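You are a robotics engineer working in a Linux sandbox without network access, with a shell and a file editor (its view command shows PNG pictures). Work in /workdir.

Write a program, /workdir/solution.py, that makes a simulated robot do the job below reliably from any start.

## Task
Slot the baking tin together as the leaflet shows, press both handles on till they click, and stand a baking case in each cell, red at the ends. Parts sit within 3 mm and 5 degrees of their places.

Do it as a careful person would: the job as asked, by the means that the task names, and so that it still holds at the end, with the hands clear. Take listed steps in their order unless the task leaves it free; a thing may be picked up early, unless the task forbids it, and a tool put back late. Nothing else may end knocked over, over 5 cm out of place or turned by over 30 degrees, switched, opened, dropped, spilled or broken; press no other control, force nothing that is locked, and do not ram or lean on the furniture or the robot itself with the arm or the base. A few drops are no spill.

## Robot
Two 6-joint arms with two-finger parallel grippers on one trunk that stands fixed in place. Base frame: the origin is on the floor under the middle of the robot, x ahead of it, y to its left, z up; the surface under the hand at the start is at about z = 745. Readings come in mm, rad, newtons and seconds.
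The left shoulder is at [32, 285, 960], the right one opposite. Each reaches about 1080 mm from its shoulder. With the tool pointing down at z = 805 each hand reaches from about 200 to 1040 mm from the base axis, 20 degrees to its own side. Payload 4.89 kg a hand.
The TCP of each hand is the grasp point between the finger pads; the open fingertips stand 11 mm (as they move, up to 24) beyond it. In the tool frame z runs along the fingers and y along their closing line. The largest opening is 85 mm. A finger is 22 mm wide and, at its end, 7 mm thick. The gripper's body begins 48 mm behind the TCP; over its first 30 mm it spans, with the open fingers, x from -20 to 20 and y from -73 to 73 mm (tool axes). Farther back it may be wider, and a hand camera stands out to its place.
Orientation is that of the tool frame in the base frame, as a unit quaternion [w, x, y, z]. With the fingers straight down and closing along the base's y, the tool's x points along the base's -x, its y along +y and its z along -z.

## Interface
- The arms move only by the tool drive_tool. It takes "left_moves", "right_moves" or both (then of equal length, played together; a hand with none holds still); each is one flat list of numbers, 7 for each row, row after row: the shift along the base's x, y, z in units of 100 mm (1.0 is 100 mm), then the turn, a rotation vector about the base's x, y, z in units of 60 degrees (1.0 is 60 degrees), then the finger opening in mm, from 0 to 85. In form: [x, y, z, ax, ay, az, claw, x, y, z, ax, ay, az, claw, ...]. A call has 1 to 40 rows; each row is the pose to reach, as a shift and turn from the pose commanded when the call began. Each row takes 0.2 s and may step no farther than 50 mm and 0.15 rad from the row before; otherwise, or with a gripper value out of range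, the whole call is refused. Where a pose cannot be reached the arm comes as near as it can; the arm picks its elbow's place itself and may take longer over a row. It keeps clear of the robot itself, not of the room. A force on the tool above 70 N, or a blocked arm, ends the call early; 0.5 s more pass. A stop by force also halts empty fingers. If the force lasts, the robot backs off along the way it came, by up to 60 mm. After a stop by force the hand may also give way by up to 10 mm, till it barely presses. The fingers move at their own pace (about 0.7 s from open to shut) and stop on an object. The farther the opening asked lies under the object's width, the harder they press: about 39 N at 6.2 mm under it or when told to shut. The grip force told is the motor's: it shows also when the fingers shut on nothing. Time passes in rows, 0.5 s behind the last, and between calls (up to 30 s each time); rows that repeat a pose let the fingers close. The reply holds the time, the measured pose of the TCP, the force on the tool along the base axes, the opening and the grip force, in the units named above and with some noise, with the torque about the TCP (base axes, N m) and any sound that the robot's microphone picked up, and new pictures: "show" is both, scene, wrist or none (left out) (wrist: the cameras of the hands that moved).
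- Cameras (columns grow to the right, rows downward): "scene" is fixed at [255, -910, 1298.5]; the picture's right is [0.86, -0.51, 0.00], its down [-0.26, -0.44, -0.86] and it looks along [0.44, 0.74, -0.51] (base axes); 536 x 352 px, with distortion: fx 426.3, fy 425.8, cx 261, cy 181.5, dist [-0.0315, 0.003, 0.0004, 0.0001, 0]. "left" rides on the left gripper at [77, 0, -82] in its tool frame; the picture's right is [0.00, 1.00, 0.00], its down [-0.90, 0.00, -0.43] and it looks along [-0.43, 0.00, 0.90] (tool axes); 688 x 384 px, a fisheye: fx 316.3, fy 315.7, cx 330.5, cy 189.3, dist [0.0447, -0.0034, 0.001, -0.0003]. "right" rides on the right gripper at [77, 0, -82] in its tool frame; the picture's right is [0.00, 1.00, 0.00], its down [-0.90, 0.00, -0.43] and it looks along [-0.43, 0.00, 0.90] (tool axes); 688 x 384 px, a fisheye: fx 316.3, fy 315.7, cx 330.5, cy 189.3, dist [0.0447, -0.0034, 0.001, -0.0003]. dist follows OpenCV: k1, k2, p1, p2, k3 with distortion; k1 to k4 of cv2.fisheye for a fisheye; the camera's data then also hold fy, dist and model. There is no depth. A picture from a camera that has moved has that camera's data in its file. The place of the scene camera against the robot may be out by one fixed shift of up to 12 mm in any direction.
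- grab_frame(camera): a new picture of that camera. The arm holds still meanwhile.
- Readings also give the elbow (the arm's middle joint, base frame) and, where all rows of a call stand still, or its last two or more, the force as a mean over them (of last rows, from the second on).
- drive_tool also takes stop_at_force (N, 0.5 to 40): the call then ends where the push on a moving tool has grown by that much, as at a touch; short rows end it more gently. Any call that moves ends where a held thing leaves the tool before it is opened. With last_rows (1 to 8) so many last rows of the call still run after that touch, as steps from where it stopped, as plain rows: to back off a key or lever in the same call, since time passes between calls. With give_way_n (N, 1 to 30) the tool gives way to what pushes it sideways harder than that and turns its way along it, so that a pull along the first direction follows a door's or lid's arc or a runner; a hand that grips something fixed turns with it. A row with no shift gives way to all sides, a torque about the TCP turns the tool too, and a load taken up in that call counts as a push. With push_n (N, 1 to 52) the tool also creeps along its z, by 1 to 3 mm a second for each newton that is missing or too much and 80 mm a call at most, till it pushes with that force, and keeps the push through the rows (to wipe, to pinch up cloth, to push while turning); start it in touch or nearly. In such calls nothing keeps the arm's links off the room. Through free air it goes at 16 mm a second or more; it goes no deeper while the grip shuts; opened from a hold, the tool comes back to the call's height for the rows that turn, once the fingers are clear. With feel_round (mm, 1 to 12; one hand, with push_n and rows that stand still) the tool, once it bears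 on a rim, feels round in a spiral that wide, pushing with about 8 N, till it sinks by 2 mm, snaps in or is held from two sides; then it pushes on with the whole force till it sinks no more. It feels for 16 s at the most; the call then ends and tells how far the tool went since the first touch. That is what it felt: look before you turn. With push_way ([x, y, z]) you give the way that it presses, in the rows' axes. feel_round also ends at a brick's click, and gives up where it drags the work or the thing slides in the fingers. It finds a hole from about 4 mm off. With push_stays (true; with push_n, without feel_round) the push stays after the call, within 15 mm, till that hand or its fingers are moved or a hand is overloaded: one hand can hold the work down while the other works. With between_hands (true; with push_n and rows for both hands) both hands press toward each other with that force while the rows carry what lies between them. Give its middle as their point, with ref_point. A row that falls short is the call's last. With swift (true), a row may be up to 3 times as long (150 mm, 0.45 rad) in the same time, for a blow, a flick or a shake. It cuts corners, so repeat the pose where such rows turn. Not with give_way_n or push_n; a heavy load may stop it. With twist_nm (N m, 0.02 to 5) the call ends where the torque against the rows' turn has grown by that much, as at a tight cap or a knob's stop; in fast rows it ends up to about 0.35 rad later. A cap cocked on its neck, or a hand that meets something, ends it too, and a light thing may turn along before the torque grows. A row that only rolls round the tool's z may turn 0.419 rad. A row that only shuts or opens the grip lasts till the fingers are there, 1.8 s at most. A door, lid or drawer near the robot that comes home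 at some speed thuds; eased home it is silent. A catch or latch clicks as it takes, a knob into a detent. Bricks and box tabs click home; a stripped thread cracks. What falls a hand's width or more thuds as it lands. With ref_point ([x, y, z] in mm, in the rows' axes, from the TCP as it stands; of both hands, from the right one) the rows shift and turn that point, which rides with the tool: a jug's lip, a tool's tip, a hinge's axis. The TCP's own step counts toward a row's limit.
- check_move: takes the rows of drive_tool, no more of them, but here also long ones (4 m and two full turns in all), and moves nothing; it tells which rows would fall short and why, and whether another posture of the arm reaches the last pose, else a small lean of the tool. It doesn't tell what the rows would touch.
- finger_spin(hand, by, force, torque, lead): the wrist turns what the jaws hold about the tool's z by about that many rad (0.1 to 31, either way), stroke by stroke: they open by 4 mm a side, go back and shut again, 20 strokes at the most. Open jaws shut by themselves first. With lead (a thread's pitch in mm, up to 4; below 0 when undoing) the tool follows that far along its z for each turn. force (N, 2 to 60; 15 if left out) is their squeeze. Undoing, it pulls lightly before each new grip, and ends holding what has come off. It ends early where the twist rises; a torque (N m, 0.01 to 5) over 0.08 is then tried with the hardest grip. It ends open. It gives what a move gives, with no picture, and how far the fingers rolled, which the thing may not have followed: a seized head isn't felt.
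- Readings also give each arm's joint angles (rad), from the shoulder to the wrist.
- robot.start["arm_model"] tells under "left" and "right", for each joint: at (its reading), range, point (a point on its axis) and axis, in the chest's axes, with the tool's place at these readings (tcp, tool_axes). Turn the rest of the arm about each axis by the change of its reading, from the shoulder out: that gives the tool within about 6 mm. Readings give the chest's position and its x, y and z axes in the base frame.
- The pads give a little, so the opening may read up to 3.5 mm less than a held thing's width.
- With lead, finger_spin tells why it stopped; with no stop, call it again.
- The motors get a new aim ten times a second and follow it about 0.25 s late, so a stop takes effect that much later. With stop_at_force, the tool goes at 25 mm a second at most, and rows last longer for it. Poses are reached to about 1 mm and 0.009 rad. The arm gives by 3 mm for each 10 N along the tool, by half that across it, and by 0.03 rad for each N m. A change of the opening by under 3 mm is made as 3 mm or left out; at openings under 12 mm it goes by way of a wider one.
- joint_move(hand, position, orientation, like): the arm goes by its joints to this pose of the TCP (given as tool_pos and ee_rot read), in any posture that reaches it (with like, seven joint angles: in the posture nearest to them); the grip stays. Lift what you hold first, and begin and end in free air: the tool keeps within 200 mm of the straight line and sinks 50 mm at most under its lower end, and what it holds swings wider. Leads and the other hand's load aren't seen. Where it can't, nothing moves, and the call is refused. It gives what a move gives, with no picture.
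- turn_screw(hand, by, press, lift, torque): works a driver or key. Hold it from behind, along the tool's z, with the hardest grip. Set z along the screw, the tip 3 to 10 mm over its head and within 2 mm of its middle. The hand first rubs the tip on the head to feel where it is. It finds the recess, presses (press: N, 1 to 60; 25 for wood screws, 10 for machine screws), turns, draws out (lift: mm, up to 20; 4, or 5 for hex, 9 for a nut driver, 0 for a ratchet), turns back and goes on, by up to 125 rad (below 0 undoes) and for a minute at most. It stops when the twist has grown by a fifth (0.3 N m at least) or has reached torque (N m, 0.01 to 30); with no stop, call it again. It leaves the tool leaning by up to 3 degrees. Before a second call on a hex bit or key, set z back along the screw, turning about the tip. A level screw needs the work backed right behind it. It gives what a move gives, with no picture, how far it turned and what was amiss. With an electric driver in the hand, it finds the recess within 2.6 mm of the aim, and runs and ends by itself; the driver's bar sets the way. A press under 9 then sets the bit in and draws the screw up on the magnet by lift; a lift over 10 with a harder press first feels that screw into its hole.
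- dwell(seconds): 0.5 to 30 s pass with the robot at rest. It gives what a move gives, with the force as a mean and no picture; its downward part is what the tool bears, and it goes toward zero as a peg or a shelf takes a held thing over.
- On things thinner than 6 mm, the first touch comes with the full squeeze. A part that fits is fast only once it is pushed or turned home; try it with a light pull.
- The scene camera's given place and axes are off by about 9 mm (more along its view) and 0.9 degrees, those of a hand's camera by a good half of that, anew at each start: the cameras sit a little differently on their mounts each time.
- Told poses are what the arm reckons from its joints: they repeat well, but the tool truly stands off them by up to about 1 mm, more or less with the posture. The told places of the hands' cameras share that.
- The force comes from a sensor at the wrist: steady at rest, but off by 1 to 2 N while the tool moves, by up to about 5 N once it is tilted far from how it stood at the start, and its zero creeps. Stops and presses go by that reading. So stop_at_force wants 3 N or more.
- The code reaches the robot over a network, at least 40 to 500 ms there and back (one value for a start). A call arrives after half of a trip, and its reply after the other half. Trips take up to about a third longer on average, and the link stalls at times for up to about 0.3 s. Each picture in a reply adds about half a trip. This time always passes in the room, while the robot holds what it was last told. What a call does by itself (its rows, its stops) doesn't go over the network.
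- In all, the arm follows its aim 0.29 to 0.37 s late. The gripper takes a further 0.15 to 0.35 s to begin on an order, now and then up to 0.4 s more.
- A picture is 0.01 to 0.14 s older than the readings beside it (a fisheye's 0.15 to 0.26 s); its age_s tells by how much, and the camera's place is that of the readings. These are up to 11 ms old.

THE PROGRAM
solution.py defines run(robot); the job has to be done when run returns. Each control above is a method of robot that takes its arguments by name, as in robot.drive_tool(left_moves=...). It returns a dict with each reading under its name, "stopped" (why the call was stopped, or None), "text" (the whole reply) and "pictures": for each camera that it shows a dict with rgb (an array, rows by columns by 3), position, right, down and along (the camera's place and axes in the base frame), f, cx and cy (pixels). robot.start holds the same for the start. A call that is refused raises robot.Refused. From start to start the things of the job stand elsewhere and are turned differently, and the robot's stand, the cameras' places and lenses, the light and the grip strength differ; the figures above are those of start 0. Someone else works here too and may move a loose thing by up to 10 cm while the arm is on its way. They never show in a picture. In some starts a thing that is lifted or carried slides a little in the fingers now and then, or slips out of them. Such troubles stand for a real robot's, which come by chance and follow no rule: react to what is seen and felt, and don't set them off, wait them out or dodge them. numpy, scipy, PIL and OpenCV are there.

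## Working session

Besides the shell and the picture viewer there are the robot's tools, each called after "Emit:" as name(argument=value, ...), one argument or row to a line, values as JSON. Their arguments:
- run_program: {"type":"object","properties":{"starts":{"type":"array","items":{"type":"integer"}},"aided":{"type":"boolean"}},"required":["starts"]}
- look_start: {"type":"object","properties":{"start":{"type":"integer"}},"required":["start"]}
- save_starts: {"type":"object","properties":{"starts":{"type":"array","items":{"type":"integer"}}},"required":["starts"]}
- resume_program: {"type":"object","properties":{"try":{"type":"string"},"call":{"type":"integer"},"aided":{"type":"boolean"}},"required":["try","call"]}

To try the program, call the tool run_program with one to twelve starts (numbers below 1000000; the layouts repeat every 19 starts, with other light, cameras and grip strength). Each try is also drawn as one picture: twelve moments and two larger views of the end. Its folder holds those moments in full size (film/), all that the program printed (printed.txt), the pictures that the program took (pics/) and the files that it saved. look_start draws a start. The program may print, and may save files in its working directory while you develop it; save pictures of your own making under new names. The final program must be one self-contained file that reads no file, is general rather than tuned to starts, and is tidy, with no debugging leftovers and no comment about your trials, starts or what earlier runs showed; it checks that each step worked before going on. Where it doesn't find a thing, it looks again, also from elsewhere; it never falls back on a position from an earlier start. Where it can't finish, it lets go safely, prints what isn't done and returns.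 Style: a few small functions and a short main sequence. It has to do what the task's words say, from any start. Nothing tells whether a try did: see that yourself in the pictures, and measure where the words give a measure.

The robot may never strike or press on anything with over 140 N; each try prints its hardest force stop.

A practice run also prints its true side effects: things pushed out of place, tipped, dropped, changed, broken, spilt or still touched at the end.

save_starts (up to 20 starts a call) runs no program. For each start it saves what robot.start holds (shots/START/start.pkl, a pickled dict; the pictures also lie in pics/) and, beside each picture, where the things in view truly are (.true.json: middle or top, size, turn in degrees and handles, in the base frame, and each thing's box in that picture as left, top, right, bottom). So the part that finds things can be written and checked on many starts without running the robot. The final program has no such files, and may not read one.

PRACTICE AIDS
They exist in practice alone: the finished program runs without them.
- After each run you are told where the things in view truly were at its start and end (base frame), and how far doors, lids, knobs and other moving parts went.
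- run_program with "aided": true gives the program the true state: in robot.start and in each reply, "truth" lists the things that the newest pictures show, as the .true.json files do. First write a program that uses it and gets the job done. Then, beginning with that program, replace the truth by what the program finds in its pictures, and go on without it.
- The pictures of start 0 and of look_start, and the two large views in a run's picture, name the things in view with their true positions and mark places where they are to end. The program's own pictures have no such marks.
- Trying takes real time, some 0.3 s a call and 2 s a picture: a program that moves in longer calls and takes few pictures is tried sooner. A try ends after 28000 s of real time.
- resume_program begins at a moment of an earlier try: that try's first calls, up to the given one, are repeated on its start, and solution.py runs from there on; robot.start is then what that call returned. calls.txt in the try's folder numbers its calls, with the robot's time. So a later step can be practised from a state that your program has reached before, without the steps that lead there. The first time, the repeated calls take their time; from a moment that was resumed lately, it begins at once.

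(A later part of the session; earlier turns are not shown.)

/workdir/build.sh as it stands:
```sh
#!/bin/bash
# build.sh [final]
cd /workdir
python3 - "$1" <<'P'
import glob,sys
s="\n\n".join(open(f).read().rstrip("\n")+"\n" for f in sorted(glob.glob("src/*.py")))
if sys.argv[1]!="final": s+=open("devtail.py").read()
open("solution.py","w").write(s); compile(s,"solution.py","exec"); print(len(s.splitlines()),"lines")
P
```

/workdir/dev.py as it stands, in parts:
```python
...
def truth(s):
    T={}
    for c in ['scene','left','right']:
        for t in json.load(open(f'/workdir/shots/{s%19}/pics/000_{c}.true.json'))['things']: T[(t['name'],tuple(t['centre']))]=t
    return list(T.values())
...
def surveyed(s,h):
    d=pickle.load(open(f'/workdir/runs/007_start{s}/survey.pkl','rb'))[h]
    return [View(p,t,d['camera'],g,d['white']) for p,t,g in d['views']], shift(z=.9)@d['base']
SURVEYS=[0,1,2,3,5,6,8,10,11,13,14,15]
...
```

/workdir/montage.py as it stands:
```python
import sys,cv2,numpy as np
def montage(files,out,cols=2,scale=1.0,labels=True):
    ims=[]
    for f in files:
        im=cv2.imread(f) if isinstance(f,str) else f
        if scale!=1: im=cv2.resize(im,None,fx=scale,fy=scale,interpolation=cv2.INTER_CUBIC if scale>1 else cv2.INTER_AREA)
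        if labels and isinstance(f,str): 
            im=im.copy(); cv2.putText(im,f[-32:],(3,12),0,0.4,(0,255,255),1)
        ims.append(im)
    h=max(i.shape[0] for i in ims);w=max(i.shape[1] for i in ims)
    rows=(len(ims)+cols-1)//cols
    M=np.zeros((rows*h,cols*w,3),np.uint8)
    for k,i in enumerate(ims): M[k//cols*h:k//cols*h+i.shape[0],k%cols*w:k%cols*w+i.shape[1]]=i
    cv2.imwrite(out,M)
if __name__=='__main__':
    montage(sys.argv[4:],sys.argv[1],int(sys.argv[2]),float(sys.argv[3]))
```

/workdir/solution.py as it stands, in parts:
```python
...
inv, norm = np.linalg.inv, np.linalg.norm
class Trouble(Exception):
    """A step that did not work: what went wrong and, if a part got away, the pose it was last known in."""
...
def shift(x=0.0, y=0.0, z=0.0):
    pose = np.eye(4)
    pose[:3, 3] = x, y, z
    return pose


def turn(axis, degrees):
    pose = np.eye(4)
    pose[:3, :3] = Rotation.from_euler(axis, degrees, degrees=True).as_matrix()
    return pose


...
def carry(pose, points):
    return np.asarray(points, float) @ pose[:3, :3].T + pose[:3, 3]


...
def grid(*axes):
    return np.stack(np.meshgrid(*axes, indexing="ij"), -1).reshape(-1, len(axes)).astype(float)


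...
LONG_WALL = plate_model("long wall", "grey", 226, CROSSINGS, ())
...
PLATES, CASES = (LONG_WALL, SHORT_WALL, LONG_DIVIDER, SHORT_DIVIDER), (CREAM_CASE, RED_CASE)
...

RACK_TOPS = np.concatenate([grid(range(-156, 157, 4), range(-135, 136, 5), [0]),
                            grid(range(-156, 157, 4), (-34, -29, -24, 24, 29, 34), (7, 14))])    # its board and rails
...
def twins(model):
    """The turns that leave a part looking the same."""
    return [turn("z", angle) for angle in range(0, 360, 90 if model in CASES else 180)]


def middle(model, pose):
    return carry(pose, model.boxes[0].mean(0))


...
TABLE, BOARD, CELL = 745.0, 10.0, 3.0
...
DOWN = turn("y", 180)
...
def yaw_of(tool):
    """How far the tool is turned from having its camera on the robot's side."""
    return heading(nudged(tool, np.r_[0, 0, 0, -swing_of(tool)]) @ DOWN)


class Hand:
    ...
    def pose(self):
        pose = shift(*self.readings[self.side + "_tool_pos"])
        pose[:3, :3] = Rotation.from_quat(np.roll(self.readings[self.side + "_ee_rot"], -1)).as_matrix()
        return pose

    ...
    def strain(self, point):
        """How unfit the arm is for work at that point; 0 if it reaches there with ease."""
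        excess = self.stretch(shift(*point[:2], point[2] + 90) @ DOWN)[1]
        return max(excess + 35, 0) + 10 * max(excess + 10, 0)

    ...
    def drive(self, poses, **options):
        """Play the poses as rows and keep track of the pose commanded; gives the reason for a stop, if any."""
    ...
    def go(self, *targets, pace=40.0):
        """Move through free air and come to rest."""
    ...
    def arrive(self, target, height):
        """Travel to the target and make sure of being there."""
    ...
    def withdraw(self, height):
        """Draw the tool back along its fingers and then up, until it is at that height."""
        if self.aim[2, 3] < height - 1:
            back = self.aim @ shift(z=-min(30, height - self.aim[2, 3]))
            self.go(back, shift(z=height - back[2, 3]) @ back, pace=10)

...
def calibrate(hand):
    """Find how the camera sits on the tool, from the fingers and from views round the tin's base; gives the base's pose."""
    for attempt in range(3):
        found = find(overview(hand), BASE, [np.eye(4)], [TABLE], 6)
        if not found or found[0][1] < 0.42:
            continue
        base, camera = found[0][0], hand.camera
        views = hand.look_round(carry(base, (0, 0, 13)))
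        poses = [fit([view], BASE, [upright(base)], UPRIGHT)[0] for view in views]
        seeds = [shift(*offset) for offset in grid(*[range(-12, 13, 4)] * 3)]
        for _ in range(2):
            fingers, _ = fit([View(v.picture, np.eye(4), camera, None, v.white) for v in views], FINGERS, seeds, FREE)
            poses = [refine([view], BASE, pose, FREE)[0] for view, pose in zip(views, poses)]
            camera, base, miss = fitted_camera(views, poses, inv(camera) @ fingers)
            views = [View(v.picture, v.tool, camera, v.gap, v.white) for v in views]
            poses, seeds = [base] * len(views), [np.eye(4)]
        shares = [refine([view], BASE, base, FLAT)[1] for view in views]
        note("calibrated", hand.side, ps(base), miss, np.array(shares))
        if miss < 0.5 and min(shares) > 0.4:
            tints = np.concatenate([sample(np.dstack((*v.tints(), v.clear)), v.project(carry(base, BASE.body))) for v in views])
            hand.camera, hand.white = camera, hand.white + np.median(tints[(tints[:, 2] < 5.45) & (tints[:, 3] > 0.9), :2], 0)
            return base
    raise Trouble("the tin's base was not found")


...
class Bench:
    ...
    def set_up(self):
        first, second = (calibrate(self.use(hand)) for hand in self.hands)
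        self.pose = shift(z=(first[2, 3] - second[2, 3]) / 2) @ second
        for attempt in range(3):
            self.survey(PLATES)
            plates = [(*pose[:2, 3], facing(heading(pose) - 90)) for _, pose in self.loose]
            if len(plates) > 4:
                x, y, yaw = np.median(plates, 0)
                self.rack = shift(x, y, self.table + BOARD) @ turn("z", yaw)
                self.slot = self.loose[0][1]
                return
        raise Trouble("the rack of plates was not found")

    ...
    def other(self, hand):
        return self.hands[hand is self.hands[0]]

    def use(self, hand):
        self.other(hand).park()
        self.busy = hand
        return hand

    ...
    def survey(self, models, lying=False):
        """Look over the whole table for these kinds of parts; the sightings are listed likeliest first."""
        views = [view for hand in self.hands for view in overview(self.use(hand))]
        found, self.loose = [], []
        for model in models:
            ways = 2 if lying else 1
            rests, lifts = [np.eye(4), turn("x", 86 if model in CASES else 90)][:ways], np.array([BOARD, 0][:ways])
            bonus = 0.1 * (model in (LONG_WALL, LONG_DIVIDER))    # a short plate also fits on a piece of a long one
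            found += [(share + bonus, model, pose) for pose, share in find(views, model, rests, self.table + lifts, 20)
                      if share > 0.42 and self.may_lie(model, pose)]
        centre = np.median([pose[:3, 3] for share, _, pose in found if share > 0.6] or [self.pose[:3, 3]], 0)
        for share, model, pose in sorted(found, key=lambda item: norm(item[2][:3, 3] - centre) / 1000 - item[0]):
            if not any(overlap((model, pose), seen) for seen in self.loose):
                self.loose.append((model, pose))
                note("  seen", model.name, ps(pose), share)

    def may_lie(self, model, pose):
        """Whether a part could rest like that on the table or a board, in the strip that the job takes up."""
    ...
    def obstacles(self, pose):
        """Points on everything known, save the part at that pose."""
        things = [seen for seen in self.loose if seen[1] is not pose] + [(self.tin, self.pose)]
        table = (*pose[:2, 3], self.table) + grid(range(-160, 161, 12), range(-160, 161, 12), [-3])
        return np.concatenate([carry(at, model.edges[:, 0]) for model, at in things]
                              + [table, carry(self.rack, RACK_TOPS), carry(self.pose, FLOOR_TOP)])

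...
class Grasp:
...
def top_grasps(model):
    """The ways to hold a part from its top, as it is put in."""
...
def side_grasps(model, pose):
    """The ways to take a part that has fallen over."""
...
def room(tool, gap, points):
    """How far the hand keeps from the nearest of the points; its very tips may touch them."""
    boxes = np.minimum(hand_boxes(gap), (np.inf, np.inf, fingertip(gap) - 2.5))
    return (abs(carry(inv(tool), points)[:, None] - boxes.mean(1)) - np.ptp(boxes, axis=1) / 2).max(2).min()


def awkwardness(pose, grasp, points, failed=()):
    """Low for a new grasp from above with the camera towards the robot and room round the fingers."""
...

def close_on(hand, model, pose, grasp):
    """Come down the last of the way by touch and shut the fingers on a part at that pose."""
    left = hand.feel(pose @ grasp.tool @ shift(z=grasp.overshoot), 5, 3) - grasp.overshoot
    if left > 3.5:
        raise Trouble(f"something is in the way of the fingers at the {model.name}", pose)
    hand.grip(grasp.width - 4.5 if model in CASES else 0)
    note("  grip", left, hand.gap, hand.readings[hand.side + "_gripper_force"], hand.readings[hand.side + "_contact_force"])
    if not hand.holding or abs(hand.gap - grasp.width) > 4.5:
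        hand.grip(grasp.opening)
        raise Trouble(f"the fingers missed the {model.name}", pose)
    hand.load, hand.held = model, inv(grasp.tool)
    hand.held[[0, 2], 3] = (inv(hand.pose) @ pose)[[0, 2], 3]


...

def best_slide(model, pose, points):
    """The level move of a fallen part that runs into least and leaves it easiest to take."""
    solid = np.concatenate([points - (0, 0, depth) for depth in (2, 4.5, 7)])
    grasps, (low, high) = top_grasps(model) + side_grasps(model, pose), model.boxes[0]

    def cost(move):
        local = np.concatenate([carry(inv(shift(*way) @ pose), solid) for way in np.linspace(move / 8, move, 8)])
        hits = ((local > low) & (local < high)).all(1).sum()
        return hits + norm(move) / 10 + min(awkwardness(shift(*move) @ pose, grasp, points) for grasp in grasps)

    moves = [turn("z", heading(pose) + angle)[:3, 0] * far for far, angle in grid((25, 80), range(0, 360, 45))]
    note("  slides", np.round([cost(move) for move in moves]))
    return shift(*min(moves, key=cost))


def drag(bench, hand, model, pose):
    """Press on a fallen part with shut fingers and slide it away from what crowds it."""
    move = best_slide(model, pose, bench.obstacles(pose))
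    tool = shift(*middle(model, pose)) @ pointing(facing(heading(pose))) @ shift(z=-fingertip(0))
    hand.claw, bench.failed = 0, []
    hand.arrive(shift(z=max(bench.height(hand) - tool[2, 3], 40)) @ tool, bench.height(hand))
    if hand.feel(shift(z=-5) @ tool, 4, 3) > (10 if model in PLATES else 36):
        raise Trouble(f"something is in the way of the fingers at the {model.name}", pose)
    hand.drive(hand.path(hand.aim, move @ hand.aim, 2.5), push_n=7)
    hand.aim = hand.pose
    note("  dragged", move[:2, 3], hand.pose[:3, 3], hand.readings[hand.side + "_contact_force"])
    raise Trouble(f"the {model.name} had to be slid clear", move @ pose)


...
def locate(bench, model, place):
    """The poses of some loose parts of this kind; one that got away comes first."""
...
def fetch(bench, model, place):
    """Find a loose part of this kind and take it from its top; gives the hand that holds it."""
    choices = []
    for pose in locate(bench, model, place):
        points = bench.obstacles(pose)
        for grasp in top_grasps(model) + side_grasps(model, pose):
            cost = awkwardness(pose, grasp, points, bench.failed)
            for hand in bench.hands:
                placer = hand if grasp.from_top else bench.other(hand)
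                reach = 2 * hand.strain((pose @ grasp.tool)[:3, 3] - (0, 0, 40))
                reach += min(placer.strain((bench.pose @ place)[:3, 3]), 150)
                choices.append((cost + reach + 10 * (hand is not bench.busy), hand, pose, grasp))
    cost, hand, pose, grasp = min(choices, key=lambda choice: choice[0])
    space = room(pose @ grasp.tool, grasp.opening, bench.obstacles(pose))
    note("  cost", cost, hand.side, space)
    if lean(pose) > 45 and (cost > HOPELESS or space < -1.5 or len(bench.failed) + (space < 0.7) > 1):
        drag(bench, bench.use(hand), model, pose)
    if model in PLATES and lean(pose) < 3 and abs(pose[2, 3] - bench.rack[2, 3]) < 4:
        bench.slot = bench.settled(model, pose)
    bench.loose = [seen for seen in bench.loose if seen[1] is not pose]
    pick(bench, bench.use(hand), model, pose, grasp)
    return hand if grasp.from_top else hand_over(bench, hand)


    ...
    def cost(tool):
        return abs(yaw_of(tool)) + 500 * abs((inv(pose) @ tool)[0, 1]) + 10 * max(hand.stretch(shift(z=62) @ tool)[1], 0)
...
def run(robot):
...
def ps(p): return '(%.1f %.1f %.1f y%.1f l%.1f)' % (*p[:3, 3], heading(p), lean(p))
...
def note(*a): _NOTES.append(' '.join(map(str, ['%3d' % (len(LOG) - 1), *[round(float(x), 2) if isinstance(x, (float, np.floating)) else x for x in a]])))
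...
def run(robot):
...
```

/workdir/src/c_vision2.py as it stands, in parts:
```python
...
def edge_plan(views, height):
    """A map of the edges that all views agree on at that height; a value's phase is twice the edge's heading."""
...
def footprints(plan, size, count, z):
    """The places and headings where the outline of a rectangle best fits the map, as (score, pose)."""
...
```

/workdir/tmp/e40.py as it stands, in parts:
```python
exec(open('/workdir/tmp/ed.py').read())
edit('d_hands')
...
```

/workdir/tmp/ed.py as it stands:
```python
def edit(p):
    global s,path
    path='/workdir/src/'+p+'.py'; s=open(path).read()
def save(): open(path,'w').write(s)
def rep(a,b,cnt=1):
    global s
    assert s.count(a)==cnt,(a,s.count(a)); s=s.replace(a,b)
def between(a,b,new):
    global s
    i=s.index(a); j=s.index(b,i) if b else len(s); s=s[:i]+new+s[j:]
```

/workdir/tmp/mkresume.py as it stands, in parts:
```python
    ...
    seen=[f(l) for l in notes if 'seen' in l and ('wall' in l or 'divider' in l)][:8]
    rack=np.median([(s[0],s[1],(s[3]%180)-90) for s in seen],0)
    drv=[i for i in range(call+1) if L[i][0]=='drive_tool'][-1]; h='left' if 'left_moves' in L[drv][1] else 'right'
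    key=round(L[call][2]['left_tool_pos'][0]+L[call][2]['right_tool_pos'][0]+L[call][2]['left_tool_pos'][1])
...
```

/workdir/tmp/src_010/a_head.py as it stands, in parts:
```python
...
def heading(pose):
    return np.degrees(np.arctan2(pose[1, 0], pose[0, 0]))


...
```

View /workdir/runs/015_start0/film.png

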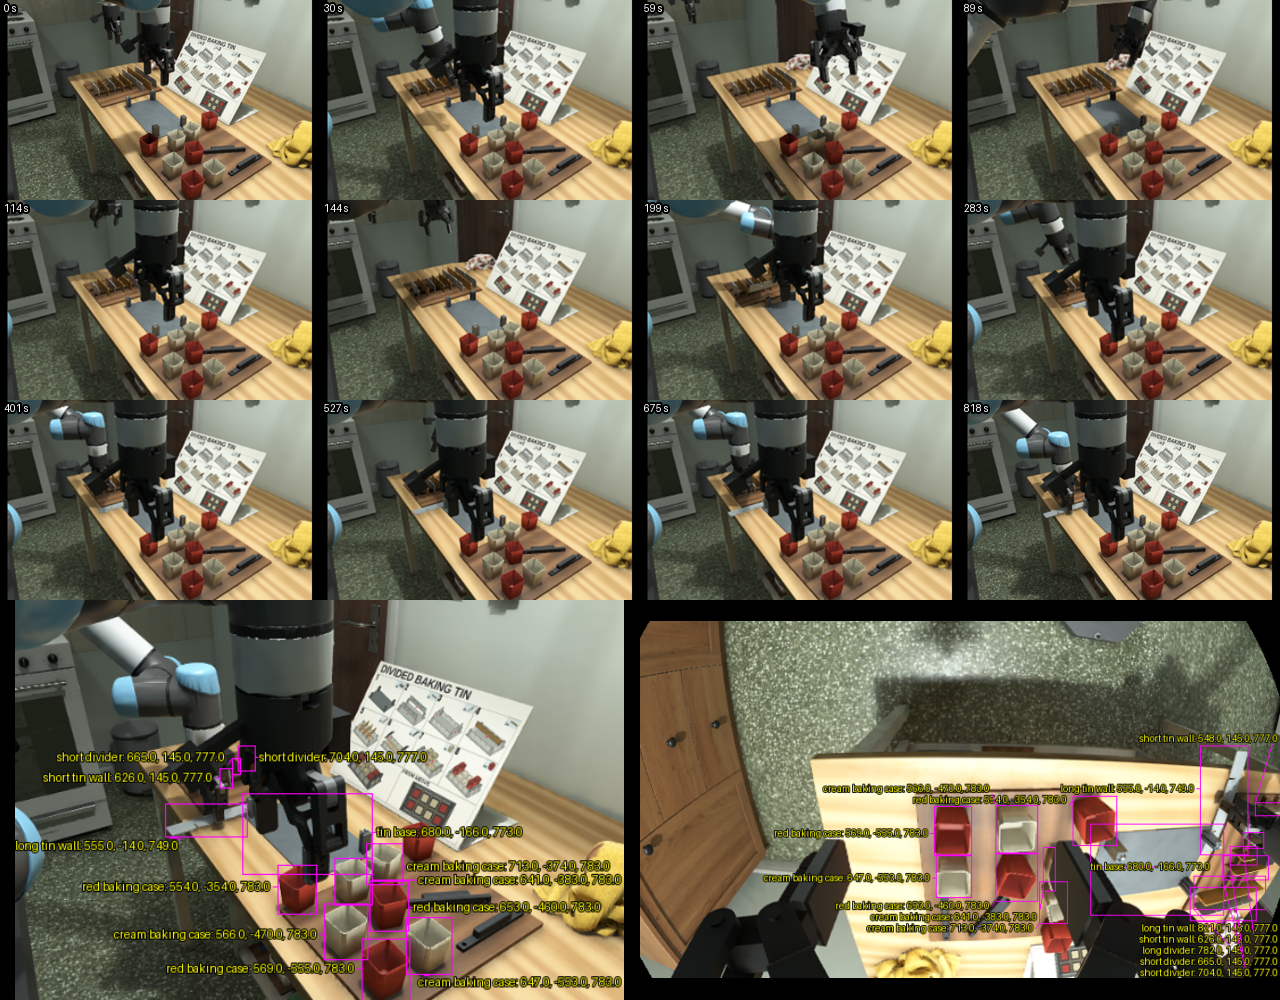

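```bash
cd /workdir; grep -o "'rack': \[[^]]*\]" solution.py; grep seen runs/010_start0/notes.txt | head -12; cat tmp/a6.py; grep -n "def surveyed" -A25 dev.py; ls runs | tr '\n' ' '
```

```text
'rack': [723.7, 146.85, 0.09999999999999432]
 64   seen short divider (665.4 146.1 757.9 y90.1 l0.0) 0.76
 64   seen long divider (783.9 147.0 753.1 y-90.1 l0.0) 0.74
 64   seen long wall (743.2 147.2 757.4 y-89.9 l0.0) 0.74
 64   seen short divider (704.2 147.0 758.1 y90.3 l0.0) 0.72
 64   seen long wall (822.4 147.2 753.7 y89.9 l0.0) 0.71
 64   seen short wall (548.4 145.7 754.4 y-90.1 l0.0) 0.65
 64   seen short wall (746.4 -481.3 758.8 y-26.5 l0.0) 0.61
 64   seen short wall (626.9 146.7 756.9 y-89.9 l0.0) 0.58
 64   seen long wall (478.5 -264.8 744.1 y-90.0 l0.0) 0.55
 64   seen short divider (587.8 143.7 758.1 y90.1 l0.0) 0.54
 64   seen long wall (478.5 -84.6 743.2 y-89.8 l0.0) 0.53
exec(open('/workdir/dev.py').read())
for f in 'd_hands','e_bench': exec(open(f'/workdir/src/{f}.py').read())
for s in map(int,sys.argv[1:]):
    V={h:surveyed(s,h) for h in ('left','right')}
    b=Bench.__new__(Bench); b.hands=['left','right']; b.use=lambda h:h; b.pose=V['right'][1]; b.pose[2,3]=745
    overview=lambda h:V[h][0]
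    T=truth(s)
    for models,ly in ((PLATES,False),((HANDLE,*CASES),True)):
        t=time.time(); b.survey(models,ly); out=[]
        for m,p in b.loose:
            c=middle(m,p); ok=any(norm(c[:2]-x['centre'][:2])<12 for x in T)
            out.append(''.join(w[0] for w in m.name.split())+('' if ok or m is HANDLE else '?(%d,%d,l%d)'%(c[0],c[1],lean(p))))
        print(s,' '.join(out),'t%.0f'%(time.time()-t),flush=True)
45:def surveyed(s,h):
46-    d=pickle.load(open(f'/workdir/runs/007_start{s}/survey.pkl','rb'))[h]
47-    return [View(p,t,d['camera'],g,d['white']) for p,t,g in d['views']], shift(z=.9)@d['base']
48-SURVEYS=[0,1,2,3,5,6,8,10,11,13,14,15]
49-def runviews(run,idx,L=None):
50-    L=L or readlog(run); cal=pickle.load(open(f'/workdir/runs/{run}/cal.pkl','rb')); out=[]
51-    for i,h,p,r in pics(L):
52-        if i in idx: out.append(View(p,toolpose(r,h),cal[h][0],r[h+'_finger_gap'],cal[h][1]))
53-    return out
54-def note(*a): pass
002_start0 003_start0 005_start0 005_start10 005_start11 005_start15 005_start4 005_start7 005_start8 006_start1 006_start8 007_start0 007_start1 007_start10 007_start11 007_start13 007_start14 007_start15 007_start2 007_start3 007_start5 007_start6 007_start8 008_start1 008_start5 008_start8 009_start0 009_start10 009_start11 009_start13 009_start14 009_start15 009_start2 009_start3 009_start4 009_start5 009_start6 009_start7 010_start0 010_start1 010_start10 010_start14 010_start15 010_start4 010_start5 010_start7 011_start15 012_start15 013_start0 014_start0 015_start0 
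```

```bash
cd /workdir; cat > tmp/a7.py <<'E'
exec(open('/workdir/dev.py').read())
for f in 'd_hands','e_bench': exec(open(f'/workdir/src/{f}.py').read())
for s in SURVEYS:
    views=[v for h in ('left','right') for v in surveyed(s,h)[0]]
    T=[x for x in truth(s) if 'wall' in x['name'] or 'divider' in x['name']]
    c=np.mean([x['centre'][:2] for x in T],0)
    t=time.time(); f=footprints(edge_plan(views,755),(314,270),2,755)
    print(s,len(T),c,[(round(float(sc),2),p[:2,3]-c,round(heading(p))) for sc,p in f],'%.1f'%(time.time()-t),flush=True)
E
python3 tmp/a7.py
```

```text
0 8 [684.5 145. ] [(0.41, array([-0.5, -1. ]), 0), (0.33, array([  59.5, -328. ]), -89)] 1.1
1 8 [535.88 295.  ] [(0.44, array([ 1.12, -1.  ]), -3), (0.25, array([  49.12, -340.  ]), 2)] 1.0
2 8 [634.5 195. ] [(0.43, array([-1.5,  0. ]), 0), (0.24, array([  19.5, -618. ]), 2)] 1.0
3 8 [535.5 345. ] [(0.39, array([1.5, 0. ]), 0), (0.25, array([ -40.5, -339. ]), 0)] 1.1
5 8 [535.5 245. ] [(0.43, array([1.5, 1. ]), 0), (0.25, array([ -64.5, -293. ]), -90)] 1.0
6 8 [585.5 295. ] [(0.43, array([-0.5, -1. ]), 0), (0.25, array([ -42.5, -352. ]), 2)] 1.0
8 8 [585.5  298.62] [(0.42, array([-0.5 , -1.62]), 2), (0.26, array([  86.5 , -316.62]), 88)] 1.0
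10 8 [584.5 195. ] [(0.43, array([0.5, 0. ]), 0), (0.25, array([-65.5, 135. ]), -90)] 1.1
11 8 [484.5 195. ] [(0.46, array([1.5, 0. ]), 0), (0.26, array([ -37.5, -270. ]), 0)] 1.1
13 8 [684.5 245. ] [(0.42, array([-0.5, -2. ]), 0), (0.32, array([  71.5, -317. ]), 90)] 1.0
14 8 [685.5 195. ] [(0.44, array([-1.5,  0. ]), 0), (0.27, array([  31.5, -270. ]), 0)] 1.0
15 8 [685.5 295. ] [(0.42, array([-1.5, -1. ]), 0), (0.26, array([-67.5, 134. ]), -90)] 1.0
```

```bash
cd /workdir; cat > tmp/e41.py <<'E'
exec(open('/workdir/tmp/ed.py').read())
edit('b_models')
rep('''RACK_TOPS = np''','''RACK = (314.0, 270.0)
RACK_TOPS = np''')
save()
edit('e_bench')
between("        for attempt in range(3):\n            self.survey(PLATES)","        raise Trouble(\"the rack",'''        for attempt in range(3):
            level = self.table + BOARD
            for _, rack in footprints(edge_plan(self.survey(PLATES), level), RACK, 3, level):
                racked = [seen for seen in self.loose if (abs(carry(inv(rack), middle(*seen))[:2]) < (RACK[0] / 2, 20)).all()]
                if len(racked) > 4:
                    self.rack, self.slot, self.loose = rack, racked[0][1], racked
                    note("rack", ps(rack), len(racked))
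                    return
''')
rep('''the sightings are listed likeliest first."""''','''the sightings are kept, likeliest first; gives the views."""''')
rep('''                note("  seen", model.name, ps(pose), share)
''','''                note("  seen", model.name, ps(pose), share)
        return views
''')
save()
edit('f_task')
rep('''def best_slide(model, pose, points):
    """The level move of a fallen part that runs into least and leaves it easiest to take."""
''','''def best_slide(bench, model, pose):
    """The level move of a fallen part that runs into least, keeps off the table's edge and leaves it easiest to take."""
    points = bench.obstacles(pose)
''')
rep('''        hits = ((local > low) & (local < high)).all(1).sum()
        return hits + norm(move) / 10 + min(awkwardness(shift(*move) @ pose, grasp, points) for grasp in grasps)
''','''        hits, end = ((local > low) & (local < high)).all(1).sum(), shift(*move) @ pose
        outside = max(abs(middle(model, end)[0] - bench.rack[0, 3]) - 130, 0)
        return hits + 5 * outside + norm(move) / 10 + min(awkwardness(end, grasp, points) for grasp in grasps)
''')
rep("best_slide(model, pose, bench.obstacles(pose))","best_slide(bench, model, pose)")
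rep("grid((25, 80), range(0, 360, 45))","grid((30, 90), range(0, 360, 45))")
rep('''    note("  slides", np.round([cost(move) for move in moves]))
''','')
save()
s=open('/workdir/tmp/mkresume.py').read()
s=s.replace("    rack=np.median([(s[0],s[1],(s[3]%180)-90) for s in seen],0)\n","    rack=np.r_[np.mean([x['centre'][:2] for x in truth(int(run.split('start')[1])%19) if 'wall' in x['name'] or 'divider' in x['name']],0),np.median([(s[3]%180)-90 for s in seen])]\n")
open('/workdir/tmp/mkresume.py','w').write(s)
open('/workdir/tmp/trough.py','w').write("""
s=open('/workdir/solution.py').read()
old="    b.trail = [b.busy.pose @ shift(z=40) @ DOWN]\\n"
new='''    h = b.busy; h.claw = 0; h.load = LONG_WALL
    h.held = inv(h.pose) @ shift(*h.pose[:2, 3], 755) @ turn('z', 90)
    try:
        h.withdraw(890)
        spot = shift(682, 6.5, 748) @ turn('x', 25)
        tool = min((spot @ t @ inv(h.held) for t in twins(LONG_WALL)), key=lambda t: abs(yaw_of(t)))
        h.arrive(shift(z=70) @ tool, 890); h.go(tool, pace=6)
        h.load = None; h.claw = 20; h.drive([h.aim] * 4); h.go(h.aim @ shift(z=-60), pace=10)
        b.trail = [spot]
    except Trouble as t:
        note(t.args[0]); b.trail = list(t.args[1:])
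'''
assert old in s
open('/workdir/solution.py','w').write(s.replace(old,new))
""")
E
python3 tmp/e41.py; ./build.sh; python3 tmp/mkresume.py 010_start0:76:0:1; python3 tmp/trough.py;  grep -o "'rack': \[[^]]*\]" solution.py
```

```text
1379 lines
010_start0:76:0:1 1368 drive_tool [743.6, 144.9, 802.4]
'rack': [684.5, 145.0, 0.09999999999999432]
```

Emit:
resume_program(
  try="010_start0",
  call=76,
  aided=true,
)

```text
start 0: the program ran to its end; ended at 462 s after 79 calls; force stops 0; side effects: none; picture: runs/016_start0/film.png
truly, at the start (base frame, mm): tin base middle [687.0, -166.0, 773.0], turned -92.0 degrees; long tin wall middle [743.0, 145.0, 777.0], turned -90.0 degrees; long tin wall middle [821.0, 145.0, 777.0], turned -90.0 degrees; short tin wall middle [548.0, 145.0, 777.0], turned -90.0 degrees; short tin wall middle [626.0, 145.0, 777.0], turned -90.0 degrees; long divider middle [782.0, 145.0, 777.0], turned -90.0 degrees; short divider middle [587.0, 145.0, 777.0], turned -90.0 degrees; short divider middle [665.0, 145.0, 777.0], turned -90.0 degrees; short divider middle [704.0, 145.0, 777.0], turned -90.0 degrees; red baking case middle [554.0, -354.0, 783.0], turned 13.0 degrees; red baking case middle [653.0, -460.0, 783.0], turned 74.0 degrees; cream baking case middle [566.0, -470.0, 783.0], turned -85.0 degrees; cream baking case middle [641.0, -383.0, 783.0], turned -91.0 degrees; cream baking case middle [647.0, -553.0, 783.0], turned -88.0 degrees; cream baking case middle [713.0, -374.0, 783.0], turned -161.0 degrees; red baking case middle [569.0, -555.0, 783.0], turned -91.0 degrees
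truly, at the end (base frame, mm): tin base middle [694.0, -167.0, 773.0], turned -94.0 degrees; long tin wall middle [632.0, -162.0, 771.0], turned -94.0 degrees; long tin wall middle [822.0, 145.0, 777.0], turned -90.0 degrees; short tin wall middle [549.0, 145.0, 777.0], turned -90.0 degrees; short tin wall middle [627.0, 145.0, 777.0], turned -90.0 degrees; long divider middle [783.0, 145.0, 777.0], turned -90.0 degrees; short divider middle [588.0, 145.0, 777.0], turned -90.0 degrees; short divider middle [666.0, 145.0, 777.0], turned -90.0 degrees; short divider middle [705.0, 145.0, 777.0], turned -90.0 degrees; red baking case middle [554.0, -354.0, 783.0], turned 13.0 degrees; red baking case middle [653.0, -460.0, 783.0], turned 74.0 degrees; cream baking case middle [566.0, -470.0, 783.0], turned -85.0 degrees; cream baking case middle [641.0, -383.0, 783.0], turned -91.0 degrees; cream baking case middle [647.0, -553.0, 783.0], turned -88.0 degrees; cream baking case middle [713.0, -374.0, 783.0], turned -161.0 degrees; red baking case middle [569.0, -555.0, 783.0], turned -91.0 degrees
the fingers missed the long wall
the long wall had to be slid clear
calls 79 real 372 cpu 51
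```

```bash
cd /workdir; cat runs/016_start0/notes.txt | cut -c1-200
```

```text
  5 long wall [  0. -62.   4.] 207.6
 16   trail (683.1 12.0 738.6 y0.0 l25.0) 0.27
 16   fallen (678.9 10.0 753.3 y-0.1 l92.7) [678.82 -11.96 752.26] 0.64 0.97 9.7
 16   fallen (834.6 81.9 778.4 y72.8 l43.4) [823.97  92.64 794.42] 0.52 0.71 171.07
 16   fallen (867.3 -74.4 799.5 y-90.7 l136.2) [881.89 -70.03 783.66] 0.32 0.89 210.89
 16   fallen (485.1 26.2 752.9 y-89.1 l80.6) [463.36  25.96 756.49] 0.5 0.73 220.52
 16   cost 54.51 left 1.09
 18   pick (678.9 10.0 753.3 y-0.1 l92.7) again (678.3 9.9 753.3 y-0.1 l92.7) 0.79 side [12.76 20.23 21.76] 0
 22   grip 1.96 0.0 31.2 [0.2, -0.5, 1.0]
 23 TROUBLE the fingers missed the long wall [691.1 -13.1 774.4]
 23 long wall [  0. -62.   4.] 281.3
 32   trail (681.6 10.5 737.4 y2.2 l25.8) 0.31
 32   trail (683.3 6.6 746.6 y-1.4 l84.3) 0.8
 32   cost 142.27 left -2.69
 35   dragged [89.97 -2.14] [772.1 -18.1 774.8] [-4.7, 2.5, 8.1]
 35 TROUBLE the long wall had to be slid clear [772.1 -18.1 774.8]
 35 long wall [  0. -62.   4.] 333.0
 44   trail (704.1 7.7 750.8 y-2.0 l92.7) 0.48
 44   trail (762.0 5.3 745.8 y-2.2 l84.3) 0.82
 44   cost 92.29 right 6.69
 49   pick (762.0 5.3 745.8 y-2.2 l84.3) again (762.2 5.1 745.8 y-2.2 l84.3) 0.86 side [101.95  18.22  23.89] -2
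 53   grip -0.35 44.0 38.5 [-0.9, 0.1, 2.6]
 55   in hand [-0.66 -0.08  0.77 -0.85 -0.01 -0.05] 0.77
 61   handover 155.17 -25.11 [-0.    0.   47.95] 25.1 [-0.21 -0.03 -0.86  0.    0.    0.  ] 0.6
 64   grip 0.24 2.8 34.2 [0.2, 0.9, -0.9]
 69   tin (694.2 -166.7 744.8 y-94.1 l0.0) 0.79
 71   dipped 0.86 [0.2, -0.2, 0.3]
 72   level [0.3, 0.9, -0.4] [0.05, 0.0, 0.01]
 73   lowered -0.79 [ 0.13 -0.54 -0.83] [0.0, 0.0, -0.2]
 74   let go 16.8 0.0
 79   seated [ 0.52 -0.03  0.1   0.    0.   -0.08] 0.78 0.73
```

```bash
cd /workdir; cat > tmp/e42.py <<'E'
exec(open('/workdir/tmp/ed.py').read())
edit('f_task')
rep('''def close_on(''','''def best_grasp(bench, model, pose, place, points):
    """The easiest way to take a part that is bound for that place, as (cost, hand, grasp)."""
    choices = []
    for grasp in top_grasps(model) + side_grasps(model, pose):
        cost = awkwardness(pose, grasp, points, bench.failed)
        for hand in bench.hands:
            placer = hand if grasp.from_top else bench.other(hand)
            reach = 2 * hand.strain((pose @ grasp.tool)[:3, 3] - (0, 0, 40))
            reach += min(placer.strain((bench.pose @ place)[:3, 3]), 150)
            choices.append((cost + reach + 10 * (hand is not bench.busy), hand, grasp))
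    return min(choices, key=lambda choice: choice[0])


def close_on(''')
rep("def best_slide(bench, model, pose):","def best_slide(bench, model, pose, place):")
rep('''    points = bench.obstacles(pose)
    solid = np.concatenate([points - (0, 0, depth) for depth in (2, 4.5, 7)])
    grasps, (low, high) = top_grasps(model) + side_grasps(model, pose), model.boxes[0]
''','''    points, (low, high) = bench.obstacles(pose), model.boxes[0]
    solid = np.concatenate([points - (0, 0, depth) for depth in (2, 4.5, 7)])
''')
rep("min(awkwardness(end, grasp, points) for grasp in grasps)","best_grasp(bench, model, end, place, points)[0]")
rep("def drag(bench, hand, model, pose):","def drag(bench, hand, model, pose, place):")
rep("best_slide(bench, model, pose)\n","best_slide(bench, model, pose, place)\n")
between("    choices = []\n    for pose in locate(","    space = room(",'''    choices = [(*best_grasp(bench, model, pose, place, bench.obstacles(pose)), pose) for pose in locate(bench, model, place)]
    cost, hand, grasp, pose = min(choices, key=lambda choice: choice[0])
''')
rep("drag(bench, bench.use(hand), model, pose)","drag(bench, bench.use(hand), model, pose, place)")
save()
E
python3 tmp/e42.py; ./build.sh; python3 -m pyflakes solution.py 2>/dev/null | head; rm -rf tmp/src_017; cp -r src tmp/src_017
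```

```text
1382 lines
```

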